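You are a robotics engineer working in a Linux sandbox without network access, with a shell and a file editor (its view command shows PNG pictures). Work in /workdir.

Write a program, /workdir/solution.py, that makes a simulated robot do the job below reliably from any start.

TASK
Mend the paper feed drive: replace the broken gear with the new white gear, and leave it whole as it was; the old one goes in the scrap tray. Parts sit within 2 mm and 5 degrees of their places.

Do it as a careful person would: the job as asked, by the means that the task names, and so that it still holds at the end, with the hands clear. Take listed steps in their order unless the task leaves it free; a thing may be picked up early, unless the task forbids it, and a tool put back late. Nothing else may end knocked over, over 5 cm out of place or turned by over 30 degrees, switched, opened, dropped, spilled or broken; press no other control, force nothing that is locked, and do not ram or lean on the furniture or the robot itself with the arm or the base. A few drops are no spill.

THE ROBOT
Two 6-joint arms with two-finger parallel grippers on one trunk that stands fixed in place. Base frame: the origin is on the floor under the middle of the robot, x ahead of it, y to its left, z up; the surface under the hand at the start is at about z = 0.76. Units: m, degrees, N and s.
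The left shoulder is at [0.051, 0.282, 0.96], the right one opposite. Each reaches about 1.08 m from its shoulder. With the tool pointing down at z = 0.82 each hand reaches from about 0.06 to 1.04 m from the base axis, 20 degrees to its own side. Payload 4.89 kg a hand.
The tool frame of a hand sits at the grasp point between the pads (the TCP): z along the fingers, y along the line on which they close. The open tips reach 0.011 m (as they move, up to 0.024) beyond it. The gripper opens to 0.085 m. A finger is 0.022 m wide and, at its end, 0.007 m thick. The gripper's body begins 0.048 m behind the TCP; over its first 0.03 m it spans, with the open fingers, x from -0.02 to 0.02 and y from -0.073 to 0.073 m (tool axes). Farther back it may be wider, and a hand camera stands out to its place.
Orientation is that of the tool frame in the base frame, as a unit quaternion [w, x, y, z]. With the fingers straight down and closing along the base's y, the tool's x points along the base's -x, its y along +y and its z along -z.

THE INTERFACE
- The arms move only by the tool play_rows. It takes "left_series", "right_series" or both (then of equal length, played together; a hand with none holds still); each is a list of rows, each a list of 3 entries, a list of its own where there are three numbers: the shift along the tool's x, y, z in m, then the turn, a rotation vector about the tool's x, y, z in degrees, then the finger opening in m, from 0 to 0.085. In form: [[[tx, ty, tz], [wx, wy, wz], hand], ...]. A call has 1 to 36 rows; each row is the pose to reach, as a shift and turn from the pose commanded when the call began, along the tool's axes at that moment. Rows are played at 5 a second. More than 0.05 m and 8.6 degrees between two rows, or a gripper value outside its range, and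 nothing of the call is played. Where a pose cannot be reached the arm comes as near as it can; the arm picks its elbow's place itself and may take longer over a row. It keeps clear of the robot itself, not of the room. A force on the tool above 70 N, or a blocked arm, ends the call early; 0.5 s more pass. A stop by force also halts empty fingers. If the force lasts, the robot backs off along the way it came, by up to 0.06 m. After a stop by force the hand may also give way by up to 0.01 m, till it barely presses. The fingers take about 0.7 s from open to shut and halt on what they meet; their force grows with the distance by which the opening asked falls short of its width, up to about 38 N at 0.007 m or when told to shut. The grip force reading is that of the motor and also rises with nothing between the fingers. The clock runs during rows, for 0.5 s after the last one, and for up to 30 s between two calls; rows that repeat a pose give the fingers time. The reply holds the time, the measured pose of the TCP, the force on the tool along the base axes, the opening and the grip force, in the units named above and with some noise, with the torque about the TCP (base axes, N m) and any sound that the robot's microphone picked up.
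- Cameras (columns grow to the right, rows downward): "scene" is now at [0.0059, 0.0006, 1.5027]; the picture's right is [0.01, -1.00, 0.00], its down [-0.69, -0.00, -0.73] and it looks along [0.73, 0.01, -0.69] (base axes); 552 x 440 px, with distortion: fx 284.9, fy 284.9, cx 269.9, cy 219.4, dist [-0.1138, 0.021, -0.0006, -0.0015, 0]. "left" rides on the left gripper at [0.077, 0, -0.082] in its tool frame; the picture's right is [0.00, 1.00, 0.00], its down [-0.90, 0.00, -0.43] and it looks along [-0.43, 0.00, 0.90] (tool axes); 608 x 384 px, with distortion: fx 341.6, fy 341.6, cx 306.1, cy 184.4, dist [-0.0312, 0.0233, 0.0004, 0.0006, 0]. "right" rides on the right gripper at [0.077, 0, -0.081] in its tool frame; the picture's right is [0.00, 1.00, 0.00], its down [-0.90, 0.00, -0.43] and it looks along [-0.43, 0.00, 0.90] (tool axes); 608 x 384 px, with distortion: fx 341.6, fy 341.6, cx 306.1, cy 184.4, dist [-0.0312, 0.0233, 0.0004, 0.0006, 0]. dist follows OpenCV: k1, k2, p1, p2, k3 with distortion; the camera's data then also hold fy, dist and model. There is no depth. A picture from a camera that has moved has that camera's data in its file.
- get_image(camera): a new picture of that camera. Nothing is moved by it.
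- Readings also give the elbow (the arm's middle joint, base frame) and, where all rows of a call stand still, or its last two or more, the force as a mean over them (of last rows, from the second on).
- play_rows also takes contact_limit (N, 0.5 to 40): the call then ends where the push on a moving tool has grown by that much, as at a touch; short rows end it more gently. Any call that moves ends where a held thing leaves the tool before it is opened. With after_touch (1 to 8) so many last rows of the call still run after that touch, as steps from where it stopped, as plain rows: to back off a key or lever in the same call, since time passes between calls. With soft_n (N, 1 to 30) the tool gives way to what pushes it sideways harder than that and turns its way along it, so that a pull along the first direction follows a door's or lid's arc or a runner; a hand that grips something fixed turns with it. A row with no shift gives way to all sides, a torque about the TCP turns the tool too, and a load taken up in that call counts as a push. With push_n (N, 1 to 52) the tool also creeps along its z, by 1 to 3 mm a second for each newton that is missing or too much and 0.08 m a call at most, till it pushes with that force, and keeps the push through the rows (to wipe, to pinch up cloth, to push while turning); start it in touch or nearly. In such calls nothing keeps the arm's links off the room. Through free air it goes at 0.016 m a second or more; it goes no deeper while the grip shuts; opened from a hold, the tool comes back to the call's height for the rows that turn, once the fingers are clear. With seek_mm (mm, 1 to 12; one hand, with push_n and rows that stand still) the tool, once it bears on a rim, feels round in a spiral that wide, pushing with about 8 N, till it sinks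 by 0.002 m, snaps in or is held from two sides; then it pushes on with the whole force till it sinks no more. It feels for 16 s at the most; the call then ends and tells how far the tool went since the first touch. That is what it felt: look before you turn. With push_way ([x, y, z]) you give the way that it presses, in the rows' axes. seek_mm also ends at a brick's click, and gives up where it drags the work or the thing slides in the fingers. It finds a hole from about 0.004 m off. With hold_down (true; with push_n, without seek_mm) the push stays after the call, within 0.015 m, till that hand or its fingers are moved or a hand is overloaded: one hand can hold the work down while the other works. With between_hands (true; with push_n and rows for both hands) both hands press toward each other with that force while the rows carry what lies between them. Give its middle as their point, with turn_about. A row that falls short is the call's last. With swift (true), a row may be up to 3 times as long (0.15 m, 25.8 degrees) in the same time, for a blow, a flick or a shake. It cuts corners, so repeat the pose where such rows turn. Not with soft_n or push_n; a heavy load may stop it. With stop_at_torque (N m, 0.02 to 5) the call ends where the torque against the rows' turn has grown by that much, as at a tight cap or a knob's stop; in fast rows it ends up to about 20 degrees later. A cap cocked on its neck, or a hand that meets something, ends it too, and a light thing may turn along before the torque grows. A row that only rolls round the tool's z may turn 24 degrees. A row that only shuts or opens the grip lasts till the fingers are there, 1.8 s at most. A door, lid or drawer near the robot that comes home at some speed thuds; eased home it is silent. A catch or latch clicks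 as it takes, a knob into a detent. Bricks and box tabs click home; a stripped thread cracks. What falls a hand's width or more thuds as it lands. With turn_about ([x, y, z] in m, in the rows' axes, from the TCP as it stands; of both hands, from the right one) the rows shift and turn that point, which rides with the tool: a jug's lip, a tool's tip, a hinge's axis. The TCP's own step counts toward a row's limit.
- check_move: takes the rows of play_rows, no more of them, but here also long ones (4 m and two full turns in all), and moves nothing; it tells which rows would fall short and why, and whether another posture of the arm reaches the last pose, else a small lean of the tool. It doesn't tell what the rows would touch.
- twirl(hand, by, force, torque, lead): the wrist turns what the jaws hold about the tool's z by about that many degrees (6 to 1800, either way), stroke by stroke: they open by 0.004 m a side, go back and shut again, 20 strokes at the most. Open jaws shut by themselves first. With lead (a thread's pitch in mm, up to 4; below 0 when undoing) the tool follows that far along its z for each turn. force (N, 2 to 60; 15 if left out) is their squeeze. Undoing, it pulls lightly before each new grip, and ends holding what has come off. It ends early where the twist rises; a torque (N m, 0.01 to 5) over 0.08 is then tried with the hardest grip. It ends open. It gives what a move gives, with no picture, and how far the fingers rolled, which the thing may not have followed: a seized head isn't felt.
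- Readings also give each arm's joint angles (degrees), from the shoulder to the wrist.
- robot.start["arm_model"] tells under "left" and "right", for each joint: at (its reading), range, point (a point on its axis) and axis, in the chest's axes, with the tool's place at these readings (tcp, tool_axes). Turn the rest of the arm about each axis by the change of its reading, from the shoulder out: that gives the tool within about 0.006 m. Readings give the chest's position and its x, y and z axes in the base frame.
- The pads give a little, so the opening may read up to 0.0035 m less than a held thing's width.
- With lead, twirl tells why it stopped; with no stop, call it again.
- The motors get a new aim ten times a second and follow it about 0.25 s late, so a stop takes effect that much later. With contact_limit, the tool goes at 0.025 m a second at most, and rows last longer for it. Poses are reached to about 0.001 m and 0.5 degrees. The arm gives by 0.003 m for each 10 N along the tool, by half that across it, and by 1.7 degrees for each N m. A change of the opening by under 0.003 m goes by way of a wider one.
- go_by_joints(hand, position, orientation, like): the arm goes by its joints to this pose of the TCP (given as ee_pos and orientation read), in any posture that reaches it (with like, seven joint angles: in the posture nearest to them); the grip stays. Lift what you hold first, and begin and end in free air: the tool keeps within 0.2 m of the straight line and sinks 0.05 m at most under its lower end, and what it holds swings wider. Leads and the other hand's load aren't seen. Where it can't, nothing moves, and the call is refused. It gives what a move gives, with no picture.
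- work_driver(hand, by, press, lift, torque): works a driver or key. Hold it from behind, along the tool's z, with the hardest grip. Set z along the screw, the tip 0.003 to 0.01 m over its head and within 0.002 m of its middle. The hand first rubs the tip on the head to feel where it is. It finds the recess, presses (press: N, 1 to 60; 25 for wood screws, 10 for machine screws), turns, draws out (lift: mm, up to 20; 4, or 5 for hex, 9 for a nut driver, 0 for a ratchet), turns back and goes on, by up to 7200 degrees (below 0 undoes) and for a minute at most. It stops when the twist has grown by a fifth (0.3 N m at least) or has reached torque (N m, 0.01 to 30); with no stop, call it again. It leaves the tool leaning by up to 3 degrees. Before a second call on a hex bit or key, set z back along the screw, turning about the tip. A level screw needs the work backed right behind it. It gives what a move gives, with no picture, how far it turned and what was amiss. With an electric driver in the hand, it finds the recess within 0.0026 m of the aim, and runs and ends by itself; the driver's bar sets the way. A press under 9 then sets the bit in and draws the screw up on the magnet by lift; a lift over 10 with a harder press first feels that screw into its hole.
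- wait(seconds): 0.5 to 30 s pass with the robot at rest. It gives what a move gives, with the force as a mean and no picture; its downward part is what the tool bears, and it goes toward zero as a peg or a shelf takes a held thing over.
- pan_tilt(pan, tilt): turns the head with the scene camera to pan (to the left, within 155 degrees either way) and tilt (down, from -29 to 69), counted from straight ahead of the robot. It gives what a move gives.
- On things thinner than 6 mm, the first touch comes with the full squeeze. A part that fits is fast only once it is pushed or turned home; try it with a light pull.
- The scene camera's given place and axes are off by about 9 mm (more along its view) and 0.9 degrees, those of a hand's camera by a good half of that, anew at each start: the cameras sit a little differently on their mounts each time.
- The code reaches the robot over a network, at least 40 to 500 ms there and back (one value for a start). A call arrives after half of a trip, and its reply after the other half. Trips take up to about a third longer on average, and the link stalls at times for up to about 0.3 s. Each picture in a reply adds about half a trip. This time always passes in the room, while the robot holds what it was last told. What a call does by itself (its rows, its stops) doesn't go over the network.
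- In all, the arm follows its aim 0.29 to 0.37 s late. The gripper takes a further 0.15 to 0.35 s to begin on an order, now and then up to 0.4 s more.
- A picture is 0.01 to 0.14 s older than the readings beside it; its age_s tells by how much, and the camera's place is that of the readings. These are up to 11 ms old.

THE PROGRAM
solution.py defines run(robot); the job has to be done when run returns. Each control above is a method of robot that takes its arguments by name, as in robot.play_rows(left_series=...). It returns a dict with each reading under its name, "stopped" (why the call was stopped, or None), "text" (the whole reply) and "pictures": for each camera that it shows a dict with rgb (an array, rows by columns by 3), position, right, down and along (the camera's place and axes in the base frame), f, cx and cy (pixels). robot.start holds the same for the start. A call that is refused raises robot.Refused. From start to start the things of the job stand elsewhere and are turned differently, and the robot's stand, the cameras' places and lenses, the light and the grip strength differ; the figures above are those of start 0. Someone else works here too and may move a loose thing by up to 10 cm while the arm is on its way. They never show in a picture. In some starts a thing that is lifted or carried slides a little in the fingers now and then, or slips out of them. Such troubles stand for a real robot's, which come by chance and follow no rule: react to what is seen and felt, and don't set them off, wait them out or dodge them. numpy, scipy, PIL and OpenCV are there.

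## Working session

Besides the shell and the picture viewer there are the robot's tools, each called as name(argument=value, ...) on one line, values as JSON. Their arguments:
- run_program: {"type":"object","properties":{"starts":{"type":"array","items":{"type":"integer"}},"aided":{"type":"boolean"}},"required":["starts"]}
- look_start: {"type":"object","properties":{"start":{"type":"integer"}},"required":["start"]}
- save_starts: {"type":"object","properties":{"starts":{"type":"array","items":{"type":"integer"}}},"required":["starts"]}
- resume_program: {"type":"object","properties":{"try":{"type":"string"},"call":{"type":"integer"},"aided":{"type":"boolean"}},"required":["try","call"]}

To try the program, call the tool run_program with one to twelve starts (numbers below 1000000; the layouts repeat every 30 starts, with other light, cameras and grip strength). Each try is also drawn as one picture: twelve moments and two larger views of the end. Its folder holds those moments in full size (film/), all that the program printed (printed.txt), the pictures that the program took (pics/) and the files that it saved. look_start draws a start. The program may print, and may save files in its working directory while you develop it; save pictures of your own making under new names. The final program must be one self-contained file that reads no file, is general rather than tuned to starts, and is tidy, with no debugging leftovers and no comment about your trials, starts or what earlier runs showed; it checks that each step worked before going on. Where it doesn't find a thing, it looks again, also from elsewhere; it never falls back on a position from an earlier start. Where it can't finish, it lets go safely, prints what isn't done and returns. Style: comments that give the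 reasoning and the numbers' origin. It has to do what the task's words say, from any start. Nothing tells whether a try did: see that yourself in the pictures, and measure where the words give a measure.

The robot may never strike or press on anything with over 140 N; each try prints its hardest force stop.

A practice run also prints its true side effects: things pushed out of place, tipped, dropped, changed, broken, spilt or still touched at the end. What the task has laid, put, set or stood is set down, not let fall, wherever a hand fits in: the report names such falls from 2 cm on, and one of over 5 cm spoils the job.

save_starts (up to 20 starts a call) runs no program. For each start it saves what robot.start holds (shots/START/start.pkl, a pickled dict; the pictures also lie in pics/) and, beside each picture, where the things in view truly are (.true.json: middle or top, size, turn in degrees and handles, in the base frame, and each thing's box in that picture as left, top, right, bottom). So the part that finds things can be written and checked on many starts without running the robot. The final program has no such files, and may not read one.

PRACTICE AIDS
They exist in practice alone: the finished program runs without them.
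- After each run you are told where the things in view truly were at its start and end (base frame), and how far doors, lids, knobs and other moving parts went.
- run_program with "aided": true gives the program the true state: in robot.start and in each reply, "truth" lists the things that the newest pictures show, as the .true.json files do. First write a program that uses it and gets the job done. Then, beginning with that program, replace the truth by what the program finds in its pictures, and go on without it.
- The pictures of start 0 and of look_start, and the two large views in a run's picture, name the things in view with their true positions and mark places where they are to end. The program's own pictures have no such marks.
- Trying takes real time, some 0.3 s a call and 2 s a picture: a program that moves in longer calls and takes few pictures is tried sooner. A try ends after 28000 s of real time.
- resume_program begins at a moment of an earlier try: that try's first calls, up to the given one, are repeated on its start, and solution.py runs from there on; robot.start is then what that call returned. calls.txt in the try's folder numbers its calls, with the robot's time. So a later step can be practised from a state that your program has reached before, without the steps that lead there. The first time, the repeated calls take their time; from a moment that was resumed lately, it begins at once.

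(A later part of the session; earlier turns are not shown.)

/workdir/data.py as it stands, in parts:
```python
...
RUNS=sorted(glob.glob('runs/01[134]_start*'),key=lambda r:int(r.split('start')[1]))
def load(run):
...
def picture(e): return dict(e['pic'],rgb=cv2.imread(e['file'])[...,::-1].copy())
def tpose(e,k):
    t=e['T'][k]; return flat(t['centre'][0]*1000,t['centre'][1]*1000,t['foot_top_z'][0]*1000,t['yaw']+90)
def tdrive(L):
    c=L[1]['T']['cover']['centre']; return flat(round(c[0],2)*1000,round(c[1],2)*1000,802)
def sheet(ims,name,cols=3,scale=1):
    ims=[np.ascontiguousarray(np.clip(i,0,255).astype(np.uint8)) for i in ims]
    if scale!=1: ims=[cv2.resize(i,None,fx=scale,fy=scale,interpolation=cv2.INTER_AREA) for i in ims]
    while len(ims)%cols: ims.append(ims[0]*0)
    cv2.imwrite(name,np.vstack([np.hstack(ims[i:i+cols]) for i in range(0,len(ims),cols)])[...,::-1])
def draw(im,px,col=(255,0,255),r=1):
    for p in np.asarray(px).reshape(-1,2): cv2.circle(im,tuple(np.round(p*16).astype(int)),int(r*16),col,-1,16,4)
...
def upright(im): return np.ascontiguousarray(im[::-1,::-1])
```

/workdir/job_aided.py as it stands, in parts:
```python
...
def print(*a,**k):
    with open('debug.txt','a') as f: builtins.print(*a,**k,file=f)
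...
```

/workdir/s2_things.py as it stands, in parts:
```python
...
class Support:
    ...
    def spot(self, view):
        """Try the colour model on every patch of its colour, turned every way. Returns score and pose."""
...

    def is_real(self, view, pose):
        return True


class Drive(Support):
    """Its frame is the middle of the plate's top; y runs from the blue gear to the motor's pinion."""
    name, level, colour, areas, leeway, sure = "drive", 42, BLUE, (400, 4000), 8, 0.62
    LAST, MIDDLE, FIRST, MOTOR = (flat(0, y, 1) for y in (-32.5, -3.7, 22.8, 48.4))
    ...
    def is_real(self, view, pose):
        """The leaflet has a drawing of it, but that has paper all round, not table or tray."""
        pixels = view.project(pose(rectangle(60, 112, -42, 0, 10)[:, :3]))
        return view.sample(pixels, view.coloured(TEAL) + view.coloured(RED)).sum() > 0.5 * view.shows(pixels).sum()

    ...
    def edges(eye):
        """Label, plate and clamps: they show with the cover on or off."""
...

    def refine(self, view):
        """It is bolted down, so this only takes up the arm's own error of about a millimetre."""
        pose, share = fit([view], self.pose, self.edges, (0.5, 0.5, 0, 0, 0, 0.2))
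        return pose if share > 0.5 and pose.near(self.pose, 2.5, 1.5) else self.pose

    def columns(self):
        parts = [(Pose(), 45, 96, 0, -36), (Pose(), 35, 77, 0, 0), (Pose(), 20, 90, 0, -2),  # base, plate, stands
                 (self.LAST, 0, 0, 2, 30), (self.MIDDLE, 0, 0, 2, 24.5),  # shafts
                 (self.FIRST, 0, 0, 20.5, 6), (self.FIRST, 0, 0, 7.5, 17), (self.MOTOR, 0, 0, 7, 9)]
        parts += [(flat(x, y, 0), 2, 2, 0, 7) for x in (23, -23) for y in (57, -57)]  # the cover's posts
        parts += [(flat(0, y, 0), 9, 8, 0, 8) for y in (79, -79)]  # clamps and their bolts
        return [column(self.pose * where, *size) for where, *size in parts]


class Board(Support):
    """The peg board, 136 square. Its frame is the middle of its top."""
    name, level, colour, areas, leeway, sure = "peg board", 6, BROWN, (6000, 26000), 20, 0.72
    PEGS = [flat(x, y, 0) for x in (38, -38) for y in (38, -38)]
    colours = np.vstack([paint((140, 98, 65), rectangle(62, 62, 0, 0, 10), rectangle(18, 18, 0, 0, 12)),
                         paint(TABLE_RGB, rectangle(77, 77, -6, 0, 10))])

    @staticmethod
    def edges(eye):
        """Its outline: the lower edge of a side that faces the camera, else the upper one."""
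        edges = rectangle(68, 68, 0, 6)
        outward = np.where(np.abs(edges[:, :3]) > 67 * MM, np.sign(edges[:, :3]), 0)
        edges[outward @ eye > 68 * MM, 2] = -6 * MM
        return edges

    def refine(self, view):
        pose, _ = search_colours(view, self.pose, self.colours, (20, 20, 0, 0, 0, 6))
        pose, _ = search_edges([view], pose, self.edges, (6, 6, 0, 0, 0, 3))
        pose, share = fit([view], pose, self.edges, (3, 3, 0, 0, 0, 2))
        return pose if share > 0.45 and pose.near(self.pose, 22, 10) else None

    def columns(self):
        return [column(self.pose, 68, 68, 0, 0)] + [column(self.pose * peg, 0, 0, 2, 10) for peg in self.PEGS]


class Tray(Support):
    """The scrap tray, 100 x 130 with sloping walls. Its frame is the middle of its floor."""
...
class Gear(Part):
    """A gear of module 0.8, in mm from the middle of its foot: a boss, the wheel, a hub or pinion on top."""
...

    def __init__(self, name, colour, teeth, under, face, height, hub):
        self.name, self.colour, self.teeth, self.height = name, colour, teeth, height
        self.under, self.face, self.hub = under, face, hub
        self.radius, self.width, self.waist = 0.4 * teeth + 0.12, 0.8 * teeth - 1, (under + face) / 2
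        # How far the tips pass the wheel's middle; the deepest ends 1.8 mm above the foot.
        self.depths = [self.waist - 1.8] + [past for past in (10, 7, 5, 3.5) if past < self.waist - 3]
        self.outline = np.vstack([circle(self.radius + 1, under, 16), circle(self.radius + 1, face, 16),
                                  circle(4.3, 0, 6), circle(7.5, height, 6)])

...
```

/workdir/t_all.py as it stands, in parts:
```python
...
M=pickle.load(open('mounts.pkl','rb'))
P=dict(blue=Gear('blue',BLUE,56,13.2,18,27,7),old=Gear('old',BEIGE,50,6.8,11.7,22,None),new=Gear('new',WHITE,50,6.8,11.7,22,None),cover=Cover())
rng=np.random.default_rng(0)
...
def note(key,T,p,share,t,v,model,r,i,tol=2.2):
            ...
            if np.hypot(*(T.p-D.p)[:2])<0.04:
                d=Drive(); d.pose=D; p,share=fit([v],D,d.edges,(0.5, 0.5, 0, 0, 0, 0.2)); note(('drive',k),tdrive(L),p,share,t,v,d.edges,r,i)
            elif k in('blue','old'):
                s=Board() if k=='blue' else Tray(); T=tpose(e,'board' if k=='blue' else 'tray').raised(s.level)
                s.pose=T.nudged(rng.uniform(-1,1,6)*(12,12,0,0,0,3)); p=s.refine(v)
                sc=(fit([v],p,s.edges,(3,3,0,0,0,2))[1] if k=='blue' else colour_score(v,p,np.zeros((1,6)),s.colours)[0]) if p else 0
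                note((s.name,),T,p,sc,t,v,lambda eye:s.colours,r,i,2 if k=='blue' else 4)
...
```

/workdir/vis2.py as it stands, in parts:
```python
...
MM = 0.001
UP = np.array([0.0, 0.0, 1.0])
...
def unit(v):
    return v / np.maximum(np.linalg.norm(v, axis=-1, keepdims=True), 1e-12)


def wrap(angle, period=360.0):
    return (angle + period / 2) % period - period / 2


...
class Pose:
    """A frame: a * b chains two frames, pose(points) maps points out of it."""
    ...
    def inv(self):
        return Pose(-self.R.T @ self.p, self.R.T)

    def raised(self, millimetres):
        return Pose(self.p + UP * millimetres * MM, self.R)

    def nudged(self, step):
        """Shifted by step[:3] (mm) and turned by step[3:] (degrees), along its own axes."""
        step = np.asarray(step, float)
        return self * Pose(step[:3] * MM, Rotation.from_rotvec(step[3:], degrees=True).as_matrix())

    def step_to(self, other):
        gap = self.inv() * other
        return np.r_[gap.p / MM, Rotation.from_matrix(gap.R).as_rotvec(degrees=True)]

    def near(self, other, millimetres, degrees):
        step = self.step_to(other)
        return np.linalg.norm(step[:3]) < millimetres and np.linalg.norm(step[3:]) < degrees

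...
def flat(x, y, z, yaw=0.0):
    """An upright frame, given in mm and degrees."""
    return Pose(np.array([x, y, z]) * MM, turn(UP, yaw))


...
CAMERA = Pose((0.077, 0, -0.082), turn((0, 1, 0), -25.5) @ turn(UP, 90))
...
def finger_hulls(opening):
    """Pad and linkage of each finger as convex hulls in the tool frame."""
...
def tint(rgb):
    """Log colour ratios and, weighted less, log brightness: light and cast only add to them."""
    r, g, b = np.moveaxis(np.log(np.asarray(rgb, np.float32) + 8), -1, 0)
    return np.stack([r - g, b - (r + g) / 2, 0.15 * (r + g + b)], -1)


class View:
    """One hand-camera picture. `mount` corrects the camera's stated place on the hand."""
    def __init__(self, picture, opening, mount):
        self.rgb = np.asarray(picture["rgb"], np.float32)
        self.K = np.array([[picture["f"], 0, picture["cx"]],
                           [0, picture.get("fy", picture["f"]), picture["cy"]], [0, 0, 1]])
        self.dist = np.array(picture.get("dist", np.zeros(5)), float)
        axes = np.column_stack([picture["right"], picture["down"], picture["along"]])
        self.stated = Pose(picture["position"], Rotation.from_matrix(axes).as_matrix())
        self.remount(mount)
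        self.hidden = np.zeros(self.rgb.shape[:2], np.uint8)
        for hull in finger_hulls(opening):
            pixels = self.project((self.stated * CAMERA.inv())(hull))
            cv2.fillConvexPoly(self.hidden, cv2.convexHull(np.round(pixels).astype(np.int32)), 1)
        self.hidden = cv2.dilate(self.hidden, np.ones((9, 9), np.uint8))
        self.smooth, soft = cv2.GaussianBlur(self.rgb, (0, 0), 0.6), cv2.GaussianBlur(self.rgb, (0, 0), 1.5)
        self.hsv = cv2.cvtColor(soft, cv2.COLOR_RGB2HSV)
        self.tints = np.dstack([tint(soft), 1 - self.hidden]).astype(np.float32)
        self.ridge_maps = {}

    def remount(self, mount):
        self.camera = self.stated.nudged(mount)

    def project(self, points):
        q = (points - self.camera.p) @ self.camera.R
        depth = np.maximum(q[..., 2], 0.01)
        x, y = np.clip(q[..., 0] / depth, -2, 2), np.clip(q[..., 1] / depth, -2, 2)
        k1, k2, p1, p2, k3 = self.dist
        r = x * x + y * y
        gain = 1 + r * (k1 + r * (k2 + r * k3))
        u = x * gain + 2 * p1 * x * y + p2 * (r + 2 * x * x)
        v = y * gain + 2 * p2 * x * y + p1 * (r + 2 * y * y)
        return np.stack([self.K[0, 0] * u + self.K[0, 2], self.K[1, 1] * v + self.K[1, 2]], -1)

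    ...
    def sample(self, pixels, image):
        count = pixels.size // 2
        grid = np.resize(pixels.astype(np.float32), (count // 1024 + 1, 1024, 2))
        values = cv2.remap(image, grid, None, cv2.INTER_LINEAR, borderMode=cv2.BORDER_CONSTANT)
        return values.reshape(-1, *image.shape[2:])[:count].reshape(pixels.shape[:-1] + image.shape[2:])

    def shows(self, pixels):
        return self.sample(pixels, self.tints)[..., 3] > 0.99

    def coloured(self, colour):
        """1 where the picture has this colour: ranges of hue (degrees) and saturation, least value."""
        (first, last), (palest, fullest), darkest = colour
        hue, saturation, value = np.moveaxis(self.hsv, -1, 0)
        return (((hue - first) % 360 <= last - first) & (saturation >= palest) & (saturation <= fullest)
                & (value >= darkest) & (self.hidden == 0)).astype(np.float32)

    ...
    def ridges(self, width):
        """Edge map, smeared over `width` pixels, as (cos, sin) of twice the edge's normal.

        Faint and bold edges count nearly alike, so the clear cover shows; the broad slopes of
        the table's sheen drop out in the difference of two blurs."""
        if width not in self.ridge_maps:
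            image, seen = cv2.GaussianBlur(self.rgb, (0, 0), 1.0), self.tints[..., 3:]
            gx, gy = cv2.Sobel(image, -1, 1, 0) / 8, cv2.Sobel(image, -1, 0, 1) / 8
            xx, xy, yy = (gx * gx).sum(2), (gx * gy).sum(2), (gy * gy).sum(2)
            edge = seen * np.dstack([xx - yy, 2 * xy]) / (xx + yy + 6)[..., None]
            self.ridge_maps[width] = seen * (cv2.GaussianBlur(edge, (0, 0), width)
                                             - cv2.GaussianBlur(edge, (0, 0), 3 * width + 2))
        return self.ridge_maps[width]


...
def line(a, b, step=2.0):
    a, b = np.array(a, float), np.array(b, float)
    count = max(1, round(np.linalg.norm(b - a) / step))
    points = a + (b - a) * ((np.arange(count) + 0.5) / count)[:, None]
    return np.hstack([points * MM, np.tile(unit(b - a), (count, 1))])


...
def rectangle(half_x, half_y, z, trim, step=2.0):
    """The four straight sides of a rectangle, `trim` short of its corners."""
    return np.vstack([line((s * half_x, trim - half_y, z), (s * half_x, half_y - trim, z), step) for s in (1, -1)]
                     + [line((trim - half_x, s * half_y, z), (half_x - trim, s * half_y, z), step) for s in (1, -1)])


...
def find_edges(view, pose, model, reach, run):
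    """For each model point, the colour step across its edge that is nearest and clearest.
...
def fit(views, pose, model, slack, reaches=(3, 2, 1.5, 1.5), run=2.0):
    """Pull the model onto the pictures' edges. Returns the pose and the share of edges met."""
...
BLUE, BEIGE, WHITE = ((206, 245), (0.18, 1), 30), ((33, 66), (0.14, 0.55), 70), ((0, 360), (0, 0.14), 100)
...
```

```bash
cd /workdir && python3 - <<'E'
import re
s=open('s1_core.py').read()
old=s[s.index("        self.hidden = np.zeros(self.rgb.shape[:2], np.uint8)"):s.index("    def project(self, points):")]
new='''        self.smooth, soft = cv2.GaussianBlur(self.rgb, (0, 0), 0.6), cv2.GaussianBlur(self.rgb, (0, 0), 1.5)
        self.hsv = cv2.cvtColor(soft, cv2.COLOR_RGB2HSV)
        self.seen = np.ones(self.rgb.shape[:2], np.float32)
        self.tints = np.dstack([tint(soft), self.seen])
        for hull in finger_hulls(opening):
            self.hide((self.camera * CAMERA.inv())(hull))

    def remount(self, mount):
        self.camera = self.stated.nudged(mount)

    def hide(self, points):
        """Leave out the part of the picture that these points span, and 4 pixels round it."""
        hull = cv2.convexHull(np.round(self.project(points)).astype(np.int32))
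        cv2.fillConvexPoly(self.seen, hull, 0)
        cv2.polylines(self.seen, [hull], True, 0, 8)
        self.tints[..., 3], self.ridge_maps = self.seen, {}

'''
s=s.replace(old,new)
s=s.replace("return self.sample(pixels, self.tints)[..., 3] > 0.99","return self.sample(pixels, self.seen) > 0.99")
s=s.replace("""        return (((hue - first) % 360 <= last - first) & (saturation >= palest) & (saturation <= fullest)
                & (value >= darkest) & (self.hidden == 0)).astype(np.float32)""","""        return self.seen * (((hue - first) % 360 <= last - first) & (saturation >= palest)
                            & (saturation <= fullest) & (value >= darkest))""")
s=s.replace("cv2.GaussianBlur(self.rgb, (0, 0), 1.0), self.tints[..., 3:]","cv2.GaussianBlur(self.rgb, (0, 0), 1.0), self.seen[..., None]")
open('s1_core.py','w').write(s)

s=open('s2_things.py').read()
old=s[s.index("    def refine(self, view):\n        \"\"\"It is bolted"):s.index("    def columns(self):\n        parts = [(Pose(), 45")]
s=s.replace(old,"")
s=s.replace('''    def is_real(self, view, pose):
        return True
''','''    def is_real(self, view, pose):
        return True

    def refine(self, view):
        """Its pose as seen from close by, or None if it is not there. What is fixed stays as it is."""
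        return self.pose
''')
s=s.replace('''        """Its outline: the lower edge of a side that faces the camera, else the upper one."""''','''        """The pegs' sides, and its outline: the lower edge of a side that faces the camera, else the upper one."""''')
s=s.replace('''        edges[outward @ eye > 68 * MM, 2] = -6 * MM
        return edges
''','''        edges[outward @ eye > 68 * MM, 2] = -6 * MM
        feet = [peg.p / MM + side * unit(np.cross(UP, eye - peg.p)) for peg in Board.PEGS for side in (2, -2)]
        return np.vstack([edges] + [line(foot, foot + 9 * UP, 1.5) for foot in feet])
''')
s=s.replace("def __init__(self, name, colour, teeth, under, face, height, hub):","def __init__(self, name, colour, teeth, under, face, height):").replace("self.under, self.face, self.hub = under, face, hub","self.under, self.face = under, face")
open('s2_things.py','w').write(s)
t=open('t_all.py').read()
t=t.replace("27,7)","27)").replace("22,None)","22)")
t=t.replace("""                d=Drive(); d.pose=D; p,share=fit([v],D,d.edges,(0.5, 0.5, 0, 0, 0, 0.2)); note(('drive',k),tdrive(L),p,share,t,v,d.edges,r,i)""","                pass")
t=t.replace("s=Board() if k=='blue'","v.hide(T(part.outline)); v.hide(tpose(e,'new')(P['new'].outline))\n                s=Board() if k=='blue'")
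open('t_all.py','w').write(t)
E
cat s1_core.py s2_things.py > vis2.py; python3 t_all.py s
```

```text
start1 12 ('peg board',) [-0.8   2.    0.    0.78  0.    0.51  0.19]
start3 12 ('peg board',) [ 0.16  1.34  0.   -0.95  0.    0.51  0.17]
start3 17 ('scrap tray',) [ 4.36  1.66  0.   -1.03  0.    0.66  0.02]
start4 11 ('peg board',) [-0.66  0.42  0.   -0.33  0.    0.51  0.18]
start5 12 ('peg board',) [ 1.03  0.88  0.   -0.08  0.    0.5   0.17]
start7 12 ('peg board',) [ 1.37  1.27  0.   -0.66  0.    0.5   0.19]
start10 12 ('peg board',) [-0.52  0.99  0.    0.22  0.    0.51  0.18]
start13 12 ('peg board',) [ nan  nan  nan  nan  nan 0.   0.17]
start15 12 ('peg board',) [ 0.42  2.08  0.   -0.2   0.    0.48  0.17]
start17 11 ('peg board',) [ nan  nan  nan  nan  nan 0.   0.16]
start19 12 ('peg board',) [ nan  nan  nan  nan  nan 0.   0.16]
('peg board',) 21 med [ 0.41  0.93  0.   -0.23  0.    0.54  0.17] sd [1.07 0.59 0.   0.24] minshare [0. 0.]
('scrap tray',) 21 med [0.29 0.11 0.   0.11 0.   0.74 0.02] sd [0.65 0.71 0.   0.79] minshare [0.63 0.63]
11 bad
```

View /workdir/pics/z2.png

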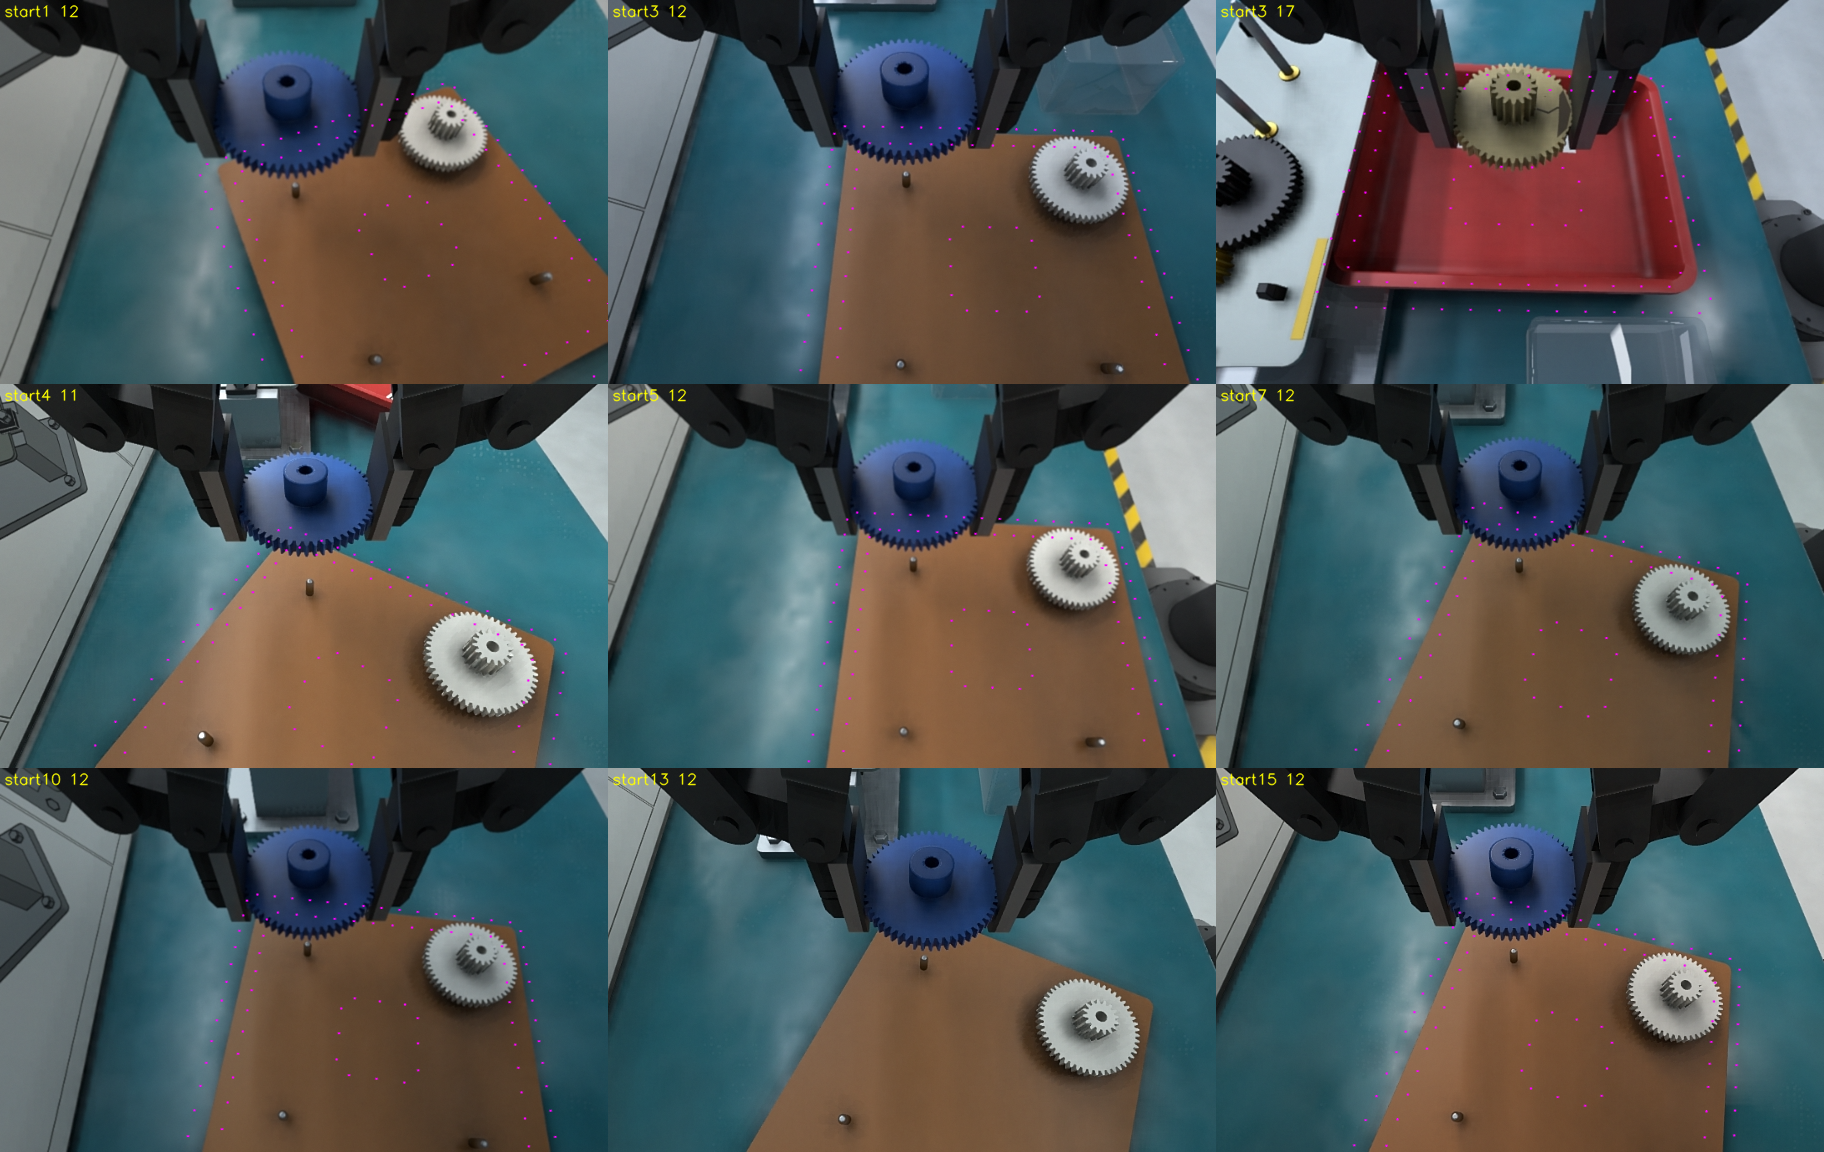

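```bash
cd /workdir && cat > z1.py <<'E'
from data import *
M=pickle.load(open('mounts.pkl','rb'))
B=Gear('blue',BLUE,56,13.2,18,27);W=Gear('new',WHITE,50,6.8,11.7,22)
ims=[]
for r in RUNS[:14]:
    L=load(r)
    for i,e in enumerate(L):
        if e['tag']=='blue carried' and i<15:
            m,dp,dR=M[r,e['side']]
            v=View(picture(e),int(e['w']*1000),m); v.hide(tpose(e,'blue')(B.outline)); v.hide(tpose(e,'new')(W.outline))
            T=tpose(e,'board').raised(6)
            p,share=fit([v],T,Board.edges,(3,3,0,0,0,2),(5,3,2,2))
            pts,n,f,w=find_edges(v,p,Board.edges,4,2)
            err=np.sum((f-v.project(p(pts)))*n,1)
            out=np.sign(np.sum((v.project(p(pts*(1.01,1.01,1)))-v.project(p(pts)))*n,1))
            s=''
            for ax in (0,1):
                for sg in (1,-1):
                    k=pts[:,ax]*sg>0.067
                    s+=' %3d %5.1f w%.2f |'%(k.sum(),np.median((err*out)[k]),np.median(w[k])) if k.sum() else ' '*17+'|'
            k=np.abs(pts[:,:2]).max(1)<0.06
            print(r[9:].ljust(8),s,'peg',k.sum(),np.median(abs(err[k])).round(1),'%.2f'%share,T.step_to(p)[[0,1,5]])
            im=cv2.resize(v.rgb.astype(np.uint8),None,fx=2,fy=2,interpolation=cv2.INTER_CUBIC); draw(im,v.project(p(pts))*2+.5,r=0.7); ims.append(upright(im))
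sheet(ims[1:2],'pics/z1.png',1)
E
python3 z1.py
```

```text
start1     48   0.0 w0.84 |  41  -1.0 w0.11 |  18   0.2 w0.80 |                 | peg 36 1.1 0.52 [-0.78  1.87  0.67]
start2     46   0.0 w0.88 |  35   2.5 w0.85 |                 |  10   2.3 w0.86 | peg 29 0.3 0.61 [ 0.27  0.77 -0.43]
start3     48   0.0 w0.81 |  43   3.2 w0.78 |                 |   7   0.1 w0.80 | peg 36 0.7 0.54 [ 0.15  0.24 -0.92]
start4     55   0.0 w0.84 |  25  -0.9 w0.20 |                 |  37   0.0 w0.84 | peg 24 0.4 0.77 [-0.62 -1.17 -0.26]
start5     56   0.1 w0.85 |  44   3.3 w0.77 |                 |  11  -0.1 w0.82 | peg 36 0.8 0.54 [ 1.02 -0.5  -0.12]
start6     48   0.1 w0.81 |  38   2.5 w0.81 |                 |  13  -0.0 w0.79 | peg 30 0.5 0.64 [ 0.06 -0.6  -0.41]
start7     55   1.3 w0.74 |  40   2.1 w0.74 |                 |  23  -0.2 w0.79 | peg 24 0.4 0.30 [0.02 0.14 0.74]
start8     47  -0.0 w0.82 |  29  -1.2 w0.18 |   9   0.4 w0.10 |  42   0.0 w0.77 | peg 24 0.3 0.70 [-0.35 -1.    0.08]
start9     57   0.0 w0.78 |  34   3.4 w0.73 |                 |  20  -0.0 w0.80 | peg 24 0.3 0.68 [ 1.22 -0.47 -0.17]
start10    54   0.0 w0.76 |  46  -1.2 w0.14 |                 |  16   0.3 w0.77 | peg 34 0.8 0.55 [-0.49 -0.44  0.28]
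start11    52   0.1 w0.86 |  50  -0.2 w0.62 |  10   0.2 w0.87 |                 | peg 36 0.4 0.61 [0.73 1.27 0.05]
start12    30   0.5 w0.86 |  16   1.8 w0.81 |   6   1.1 w0.82 |  62  -0.0 w0.85 | peg 12 1.8 0.29 [0.24 0.26 1.  ]
start13    52   0.0 w0.80 |  32  -0.6 w0.21 |                 |  36   0.0 w0.78 | peg 22 0.6 0.73 [-0.27 -0.92  0.02]
```

View /workdir/pics/z1.png

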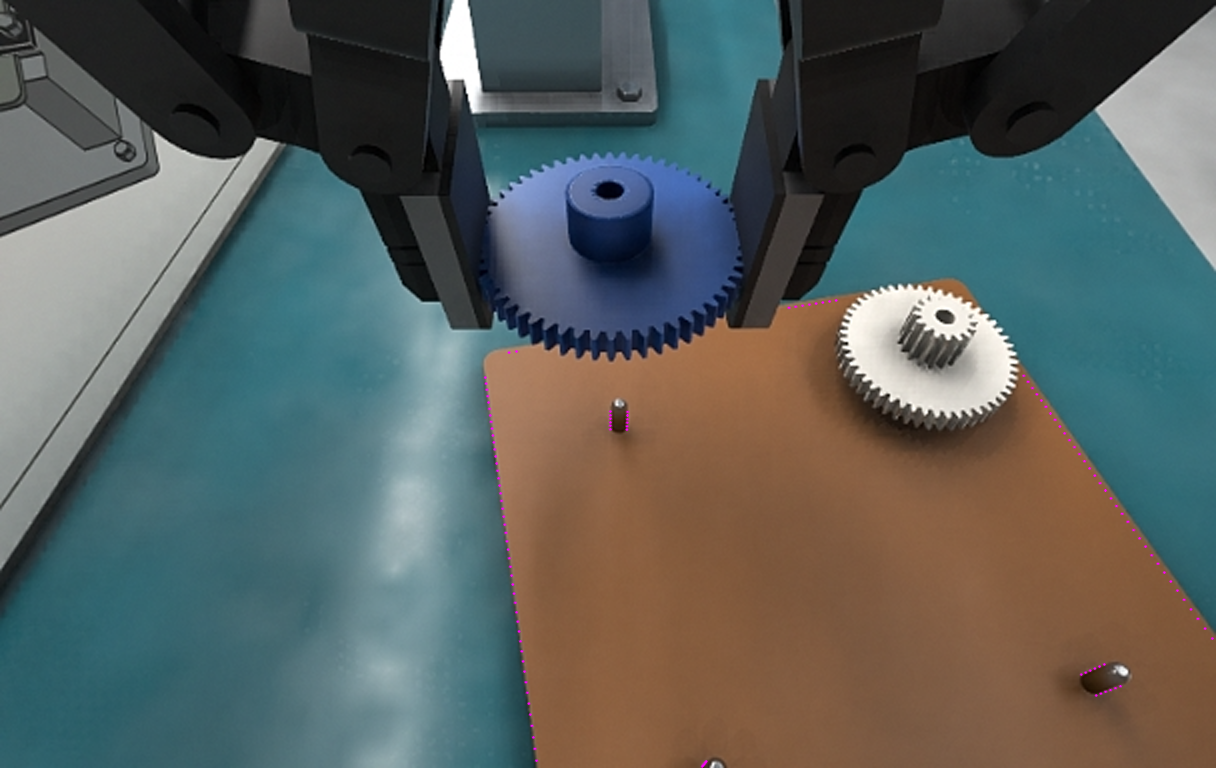

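```bash
cd /workdir && sed -i 's/(3,3,0,0,0,2),(5,3,2,2)/(3,3,3,0,0,2),(6,5,3,2,2)/; s/\[\[0,1,5\]\]/[[0,1,2,5]]/' z1.py && python3 z1.py | sed 's/.*peg/peg/'; python3 t_all.py p | tail -14 | cut -c1-150; python3 -c "
import pickle,numpy as np
M=pickle.load(open('mounts.pkl','rb')); a=np.array([m[0] for m in M.values()]); print(a.mean(0).round(2),a.std(0).round(2))"
```

```text
peg 36 0.3 0.97 [-0.88  1.36  2.53  0.83]
peg 30 0.4 0.99 [ 0.19  0.69  1.41 -0.46]
peg 36 0.3 0.98 [-0.15  1.39  1.5  -0.93]
peg 24 0.3 0.96 [-1.53  0.33  1.79 -0.2 ]
peg 36 0.4 0.97 [ 0.67  1.    1.83 -0.06]
peg 28 0.3 0.93 [-0.19  0.54  1.17 -0.42]
peg 24 0.4 1.00 [ 0.67  1.23  2.11 -0.55]
peg 24 0.4 0.99 [-1.31  0.2   1.89  0.1 ]
peg 24 0.1 0.98 [ 0.74  0.78  1.71 -0.09]
peg 35 0.2 0.99 [-1.08  1.17  2.34  0.29]
peg 36 0.1 0.98 [0.51 1.06 2.41 0.16]
peg 12 1.1 0.84 [ 0.92  0.44  2.04 -0.3 ]
peg 24 0.3 1.00 [-1.03  0.51  2.19  0.05]
start19 26 ('blue', 'carried') [0.1  0.83 1.9  0.   4.28 0.51 0.11]
('blue', 'after') 40 med [-0.09 -0.55 -0.22  0.    0.24  0.89  0.06] sd [0.6  0.66 0.34 0.  ] minshare [0.74 0.74]
('blue', 'before') 42 med [-0.25 -0.51 -0.1   0.12  0.    0.89  0.05] sd [0.55 0.6  0.2  0.88] minshare [0.74 0.76]
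('blue', 'carried') 40 med [-0.17 -0.11  0.95  0.    0.51  0.85  0.11] sd [0.79 0.98 0.65 0.  ] minshare [0.51 0.77]
('cover', 'after') 39 med [-0.16 -0.03  0.03  0.02  0.43  0.73  0.31] sd [0.52 0.46 0.43 0.41] minshare [0.65 0.66]
('cover', 'before') 44 med [-0.12 -0.04  0.    0.05  0.    0.72  0.3 ] sd [0.58 0.66 0.   0.34] minshare [0.53 0.58]
('cover', 'carried') 39 med [-0.09 -0.15  0.1  -0.05  0.31  0.78  0.3 ] sd [0.62 0.45 0.42 0.37] minshare [0.61 0.63]
('new', 'after') 21 med [-0.02 -0.35 -0.21  0.    0.25  0.9   0.06] sd [0.45 0.72 0.82 0.  ] minshare [0.88 0.88]
('new', 'before') 21 med [-0.31 -0.27  0.21 -0.55  0.    0.97  0.05] sd [0.89 0.62 0.34 0.36] minshare [0.93 0.93]
('new', 'carried') 21 med [ 0.17 -0.51  0.89  0.    0.73  0.83  0.1 ] sd [0.81 0.48 0.51 0.  ] minshare [0.5  0.55]
('old', 'after') 21 med [-0.06 -0.35  0.43  0.    0.53  0.87  0.06] sd [0.57 0.94 1.   0.  ] minshare [0.82 0.83]
('old', 'before') 21 med [-0.35  0.12 -0.09 -0.19  0.    0.8   0.05] sd [0.72 0.58 0.81 0.75] minshare [0.73 0.73]
('old', 'carried') 21 med [ 0.18 -0.46  1.13  0.    0.71  0.8   0.1 ] sd [0.77 0.72 0.84 0.  ] minshare [0.38 0.43]
9 bad
[ 0.92  0.17 -0.54 -0.09  0.05  0.01] [2.61 2.82 6.04 0.33 0.25 0.12]
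```

```bash
cd /workdir && cat > z2.py <<'E'
from data import *
M=pickle.load(open('mounts.pkl','rb'))
B=Gear('blue',BLUE,56,13.2,18,27);W=Gear('new',WHITE,50,6.8,11.7,22)
V=[]
for r in RUNS:
    L=load(r)
    for i,e in enumerate(L):
        if e['tag']=='blue carried' and i<15:
            m,dp,dR=M[r,e['side']]
            v=View(picture(e),int(e['w']*1000),m); v.hide(tpose(e,'blue')(B.outline)); v.hide(tpose(e,'new')(W.outline))
            V.append((v,tpose(e,'board').raised(6),tpose(e,'new')))
for half,peg,z in ((68,38,0),(68.8,38,0),(68.8,38.4,0),(68,38,1.9),(68.4,38,1),(68.4,38.2,1)):
    def edges(eye):
        e=rectangle(half,half,z,6); o=np.where(np.abs(e[:,:3])>67*MM,np.sign(e[:,:3]),0); e[o@eye>68*MM,2]=-6*MM
        P=[np.array((x,y,z)) for x in(peg,-peg) for y in(peg,-peg)]
        feet=[p+s*unit(np.cross(UP,eye/MM-p)) for p in P for s in(2,-2)]
        return np.vstack([e]+[line(f,f+8*UP,1.5) for f in feet])
    R=[]
    for v,T,w in V:
        p,share=fit([v],T,edges,(3,3,0,0,0,2),(5,3,2,2)); R.append(np.r_[(p.p-T.p)[:2]/MM,share])
    R=np.array(R); print(half,peg,z,R.mean(0),R.std(0),R[:,2].min())
print(np.array([np.abs(T.inv()(w.p)[:2])/MM for v,T,w in V]).mean(0))
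E
python3 z2.py
```

```text
68 38 0 [0.05 0.14 0.6 ] [0.78 0.72 0.12] 0.2898550724637681
68.8 38 0 [-0.48  0.54  0.78] [0.81 0.48 0.14] 0.5241379310344828
68.8 38.4 0 [-0.48  0.5   0.87] [0.81 0.48 0.13] 0.6388888888888888
68 38 1.9 [-0.09  1.04  0.86] [0.8  0.49 0.17] 0.3543307086614173
68.4 38 1 [-0.26  0.79  0.85] [0.82 0.58 0.13] 0.53125
68.4 38.2 1 [-0.27  0.75  0.9 ] [0.81 0.56 0.12] 0.676056338028169
[38.1  38.09]
```

```bash
cd /workdir && python3 - <<'E'
s=open('s2_things.py').read()
s=s.replace('"""The peg board, 136 square.','"""The peg board, 137 square.')
s=s.replace("PEGS = [flat(x, y, 0) for x in (38, -38) for y in (38, -38)]","PEGS = [flat(x, y, 0) for x in (38.1, -38.1) for y in (38.1, -38.1)]")
s=s.replace("edges = rectangle(68, 68, 0, 6)","edges = rectangle(68.5, 68.5, 0, 6)")
s=s.replace("""        pose, share = fit([view], pose, self.edges, (3, 3, 0, 0, 0, 2))
        return pose if share > 0.45 and pose.near(self.pose, 22, 10) else None""","""        pose, share = fit([view], pose, self.edges, (3, 3, 1.5, 0, 0, 2), (4, 3, 2, 1.5))
        return pose.at_height_of(self.pose) if share > 0.55 and pose.near(self.pose, 22, 10) else None""")
s=s.replace("line(foot, foot + 9 * UP, 1.5)","line(foot, foot + 8 * UP, 1.5)")
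open('s2_things.py','w').write(s)
s=open('s1_core.py').read()
s=s.replace('''    def nudged(self, step):''','''    def at_height_of(self, other):
        return self.raised((other.p[2] - self.p[2]) / MM)

    def nudged(self, step):''')
open('s1_core.py','w').write(s)
E
sed -i 's/(3,3,0,0,0,2))\[1\]/(3,3,1.5,0,0,2))[1]/' t_all.py; cat s1_core.py s2_things.py > vis2.py; python3 t_all.py s
cat > z4.py <<'E'
from data import *
import time
for r in RUNS:
    L=load(r); d=tdrive(L); t=time.time()
    V=[View(picture(e),85,np.zeros(6)) for e in L[:2]]
    out=r[9:].ljust(8)
    for s,T,per in ((Drive(),d,360),(Board(),tpose(L[1],'board'),90),(Tray(),tpose(L[1],'tray'),180)):
        out+=' |'
        for v in V:
            sc,p=s.spot(v)
            out+=' %.2f(%3.0f,%4.0f)'%(sc,np.hypot(*(p.p-T.p)[:2])/MM,wrap(p.yaw-T.yaw,per)) if p else ' '*15
    print(out,round(time.time()-t,1))
E
python3 z4.py
```

```text
start3 17 ('scrap tray',) [ 4.36  1.66  0.   -1.03  0.    0.66  0.02]
('peg board',) 21 med [-0.29  0.92  0.   -0.07  0.    0.96  0.17] sd [1.21 0.6  0.   0.34] minshare [0.86 0.87]
('scrap tray',) 21 med [0.29 0.11 0.   0.11 0.   0.74 0.02] sd [0.65 0.71 0.   0.79] minshare [0.63 0.63]
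1 bad
start1   | 0.73(  9,   1) 0.36( 42, -85) | 0.93( 13,   1)                |                0.90(  2,  -0) 0.8
start2   | 0.67(  5,  -0) 0.25( 71, -36) | 0.89(  5,   0) 0.48(664, -14) |                0.60(  2,  -0) 0.7
start3   | 0.67(  4,  -1) 0.48( 32,  70) | 0.94(  5,  -1)                | 0.75(  5,  -1) 0.52( 13,  -2) 1.0
start4   | 0.61(  6,  -0)                | 0.88(  4,  -0)                | 0.60( 11,  -1) 0.74(  3,   0) 0.9
start5   | 0.70(  2,   0) 0.80(  3,  -2) | 0.89(  4,   0) 0.45(655,   2) |                0.83(  1,  -0) 1.0
start6   | 0.68(  6,  -1) 0.41(211, -57) | 0.94(  1,  -0)                | 0.61( 10,   0) 0.71(  5,  -0) 0.9
start7   | 0.35(137,   6) 0.49( 41, -60) | 0.93(  5,  -0)                | 0.65(  4,   1) 0.84( 10,  -1) 0.7
start8   | 0.75(  8,   0) 0.35( 60,-101) | 0.94( 10,   0)                | 0.56( 34, -89) 0.89( 10,  -0) 0.7
start9   | 0.52( 17,  23) 0.74( 12,  -0) | 0.87(  7,  -0)                | 0.72(  5,  -0) 0.61(  5,  -0) 0.7
start10  | 0.71(  1,   1) 0.83(  6,  -1) | 0.92(  4,   1)                |                0.90(  4,  -0) 0.9
start11  | 0.71(  7,   1) 0.60(  5,  -0) | 0.90(  7,   1) 0.32(682,  -9) |                0.81(  8,   0) 1.0
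start12  | 0.67(  9,  -2) 0.62(  3,  -1) | 0.83(  3,  -2) 0.68(  6,  -2) | 0.69( 13,  -1) 0.57(  7,   0) 1.0
start13  |                0.46(  3,  -1) | 0.92( 13,   1)                | 0.69( 10,  -1) 0.81(  4,   0) 0.7
start14  | 0.55(  4,  -2)                | 0.79(  5,  -1) 0.79( 13,   1) |                0.73(  9,   0) 0.8
start15  | 0.69(  6,  -1) 0.84(  2,  -0) | 0.91(  4,   0)                |                0.86(  3,   0) 0.5
start16  | 0.72( 10,   0) 0.83(  2,  -1) | 0.88(  7,  -1) 0.52(600, -21) |                0.85(  1,   0) 0.7
start17  | 0.64(  2,   1) 0.20( 54, -34) | 0.86(  3,   2) 0.48( 42,  -4) |                0.70(  4,   0) 1.0
start18  | 0.66( 11,  -0) 0.31(369,-143) | 0.89(  7,  -0)                |                0.80(  5,  -1) 0.8
start19  | 0.70( 11,   0) 0.40( 87,  21) | 0.90(  7,   0)                | 0.61(  6,  -0) 0.76(  5,  -1) 0.9
start30  | 0.73(  5,   0) 0.81(  4,   0) | 0.89(  4,   0)                |                0.78(  6,   0) 0.5
start31  | 0.72(  7,   0) 0.35( 42, -84) | 0.93(  8,   1)                |                0.88(  7,   1) 0.6
start32  | 0.57( 16,   6) 0.33( 49, -91) | 0.88(  9,   1) 0.47(658, -14) |                0.79(  2,  -0) 0.9
```

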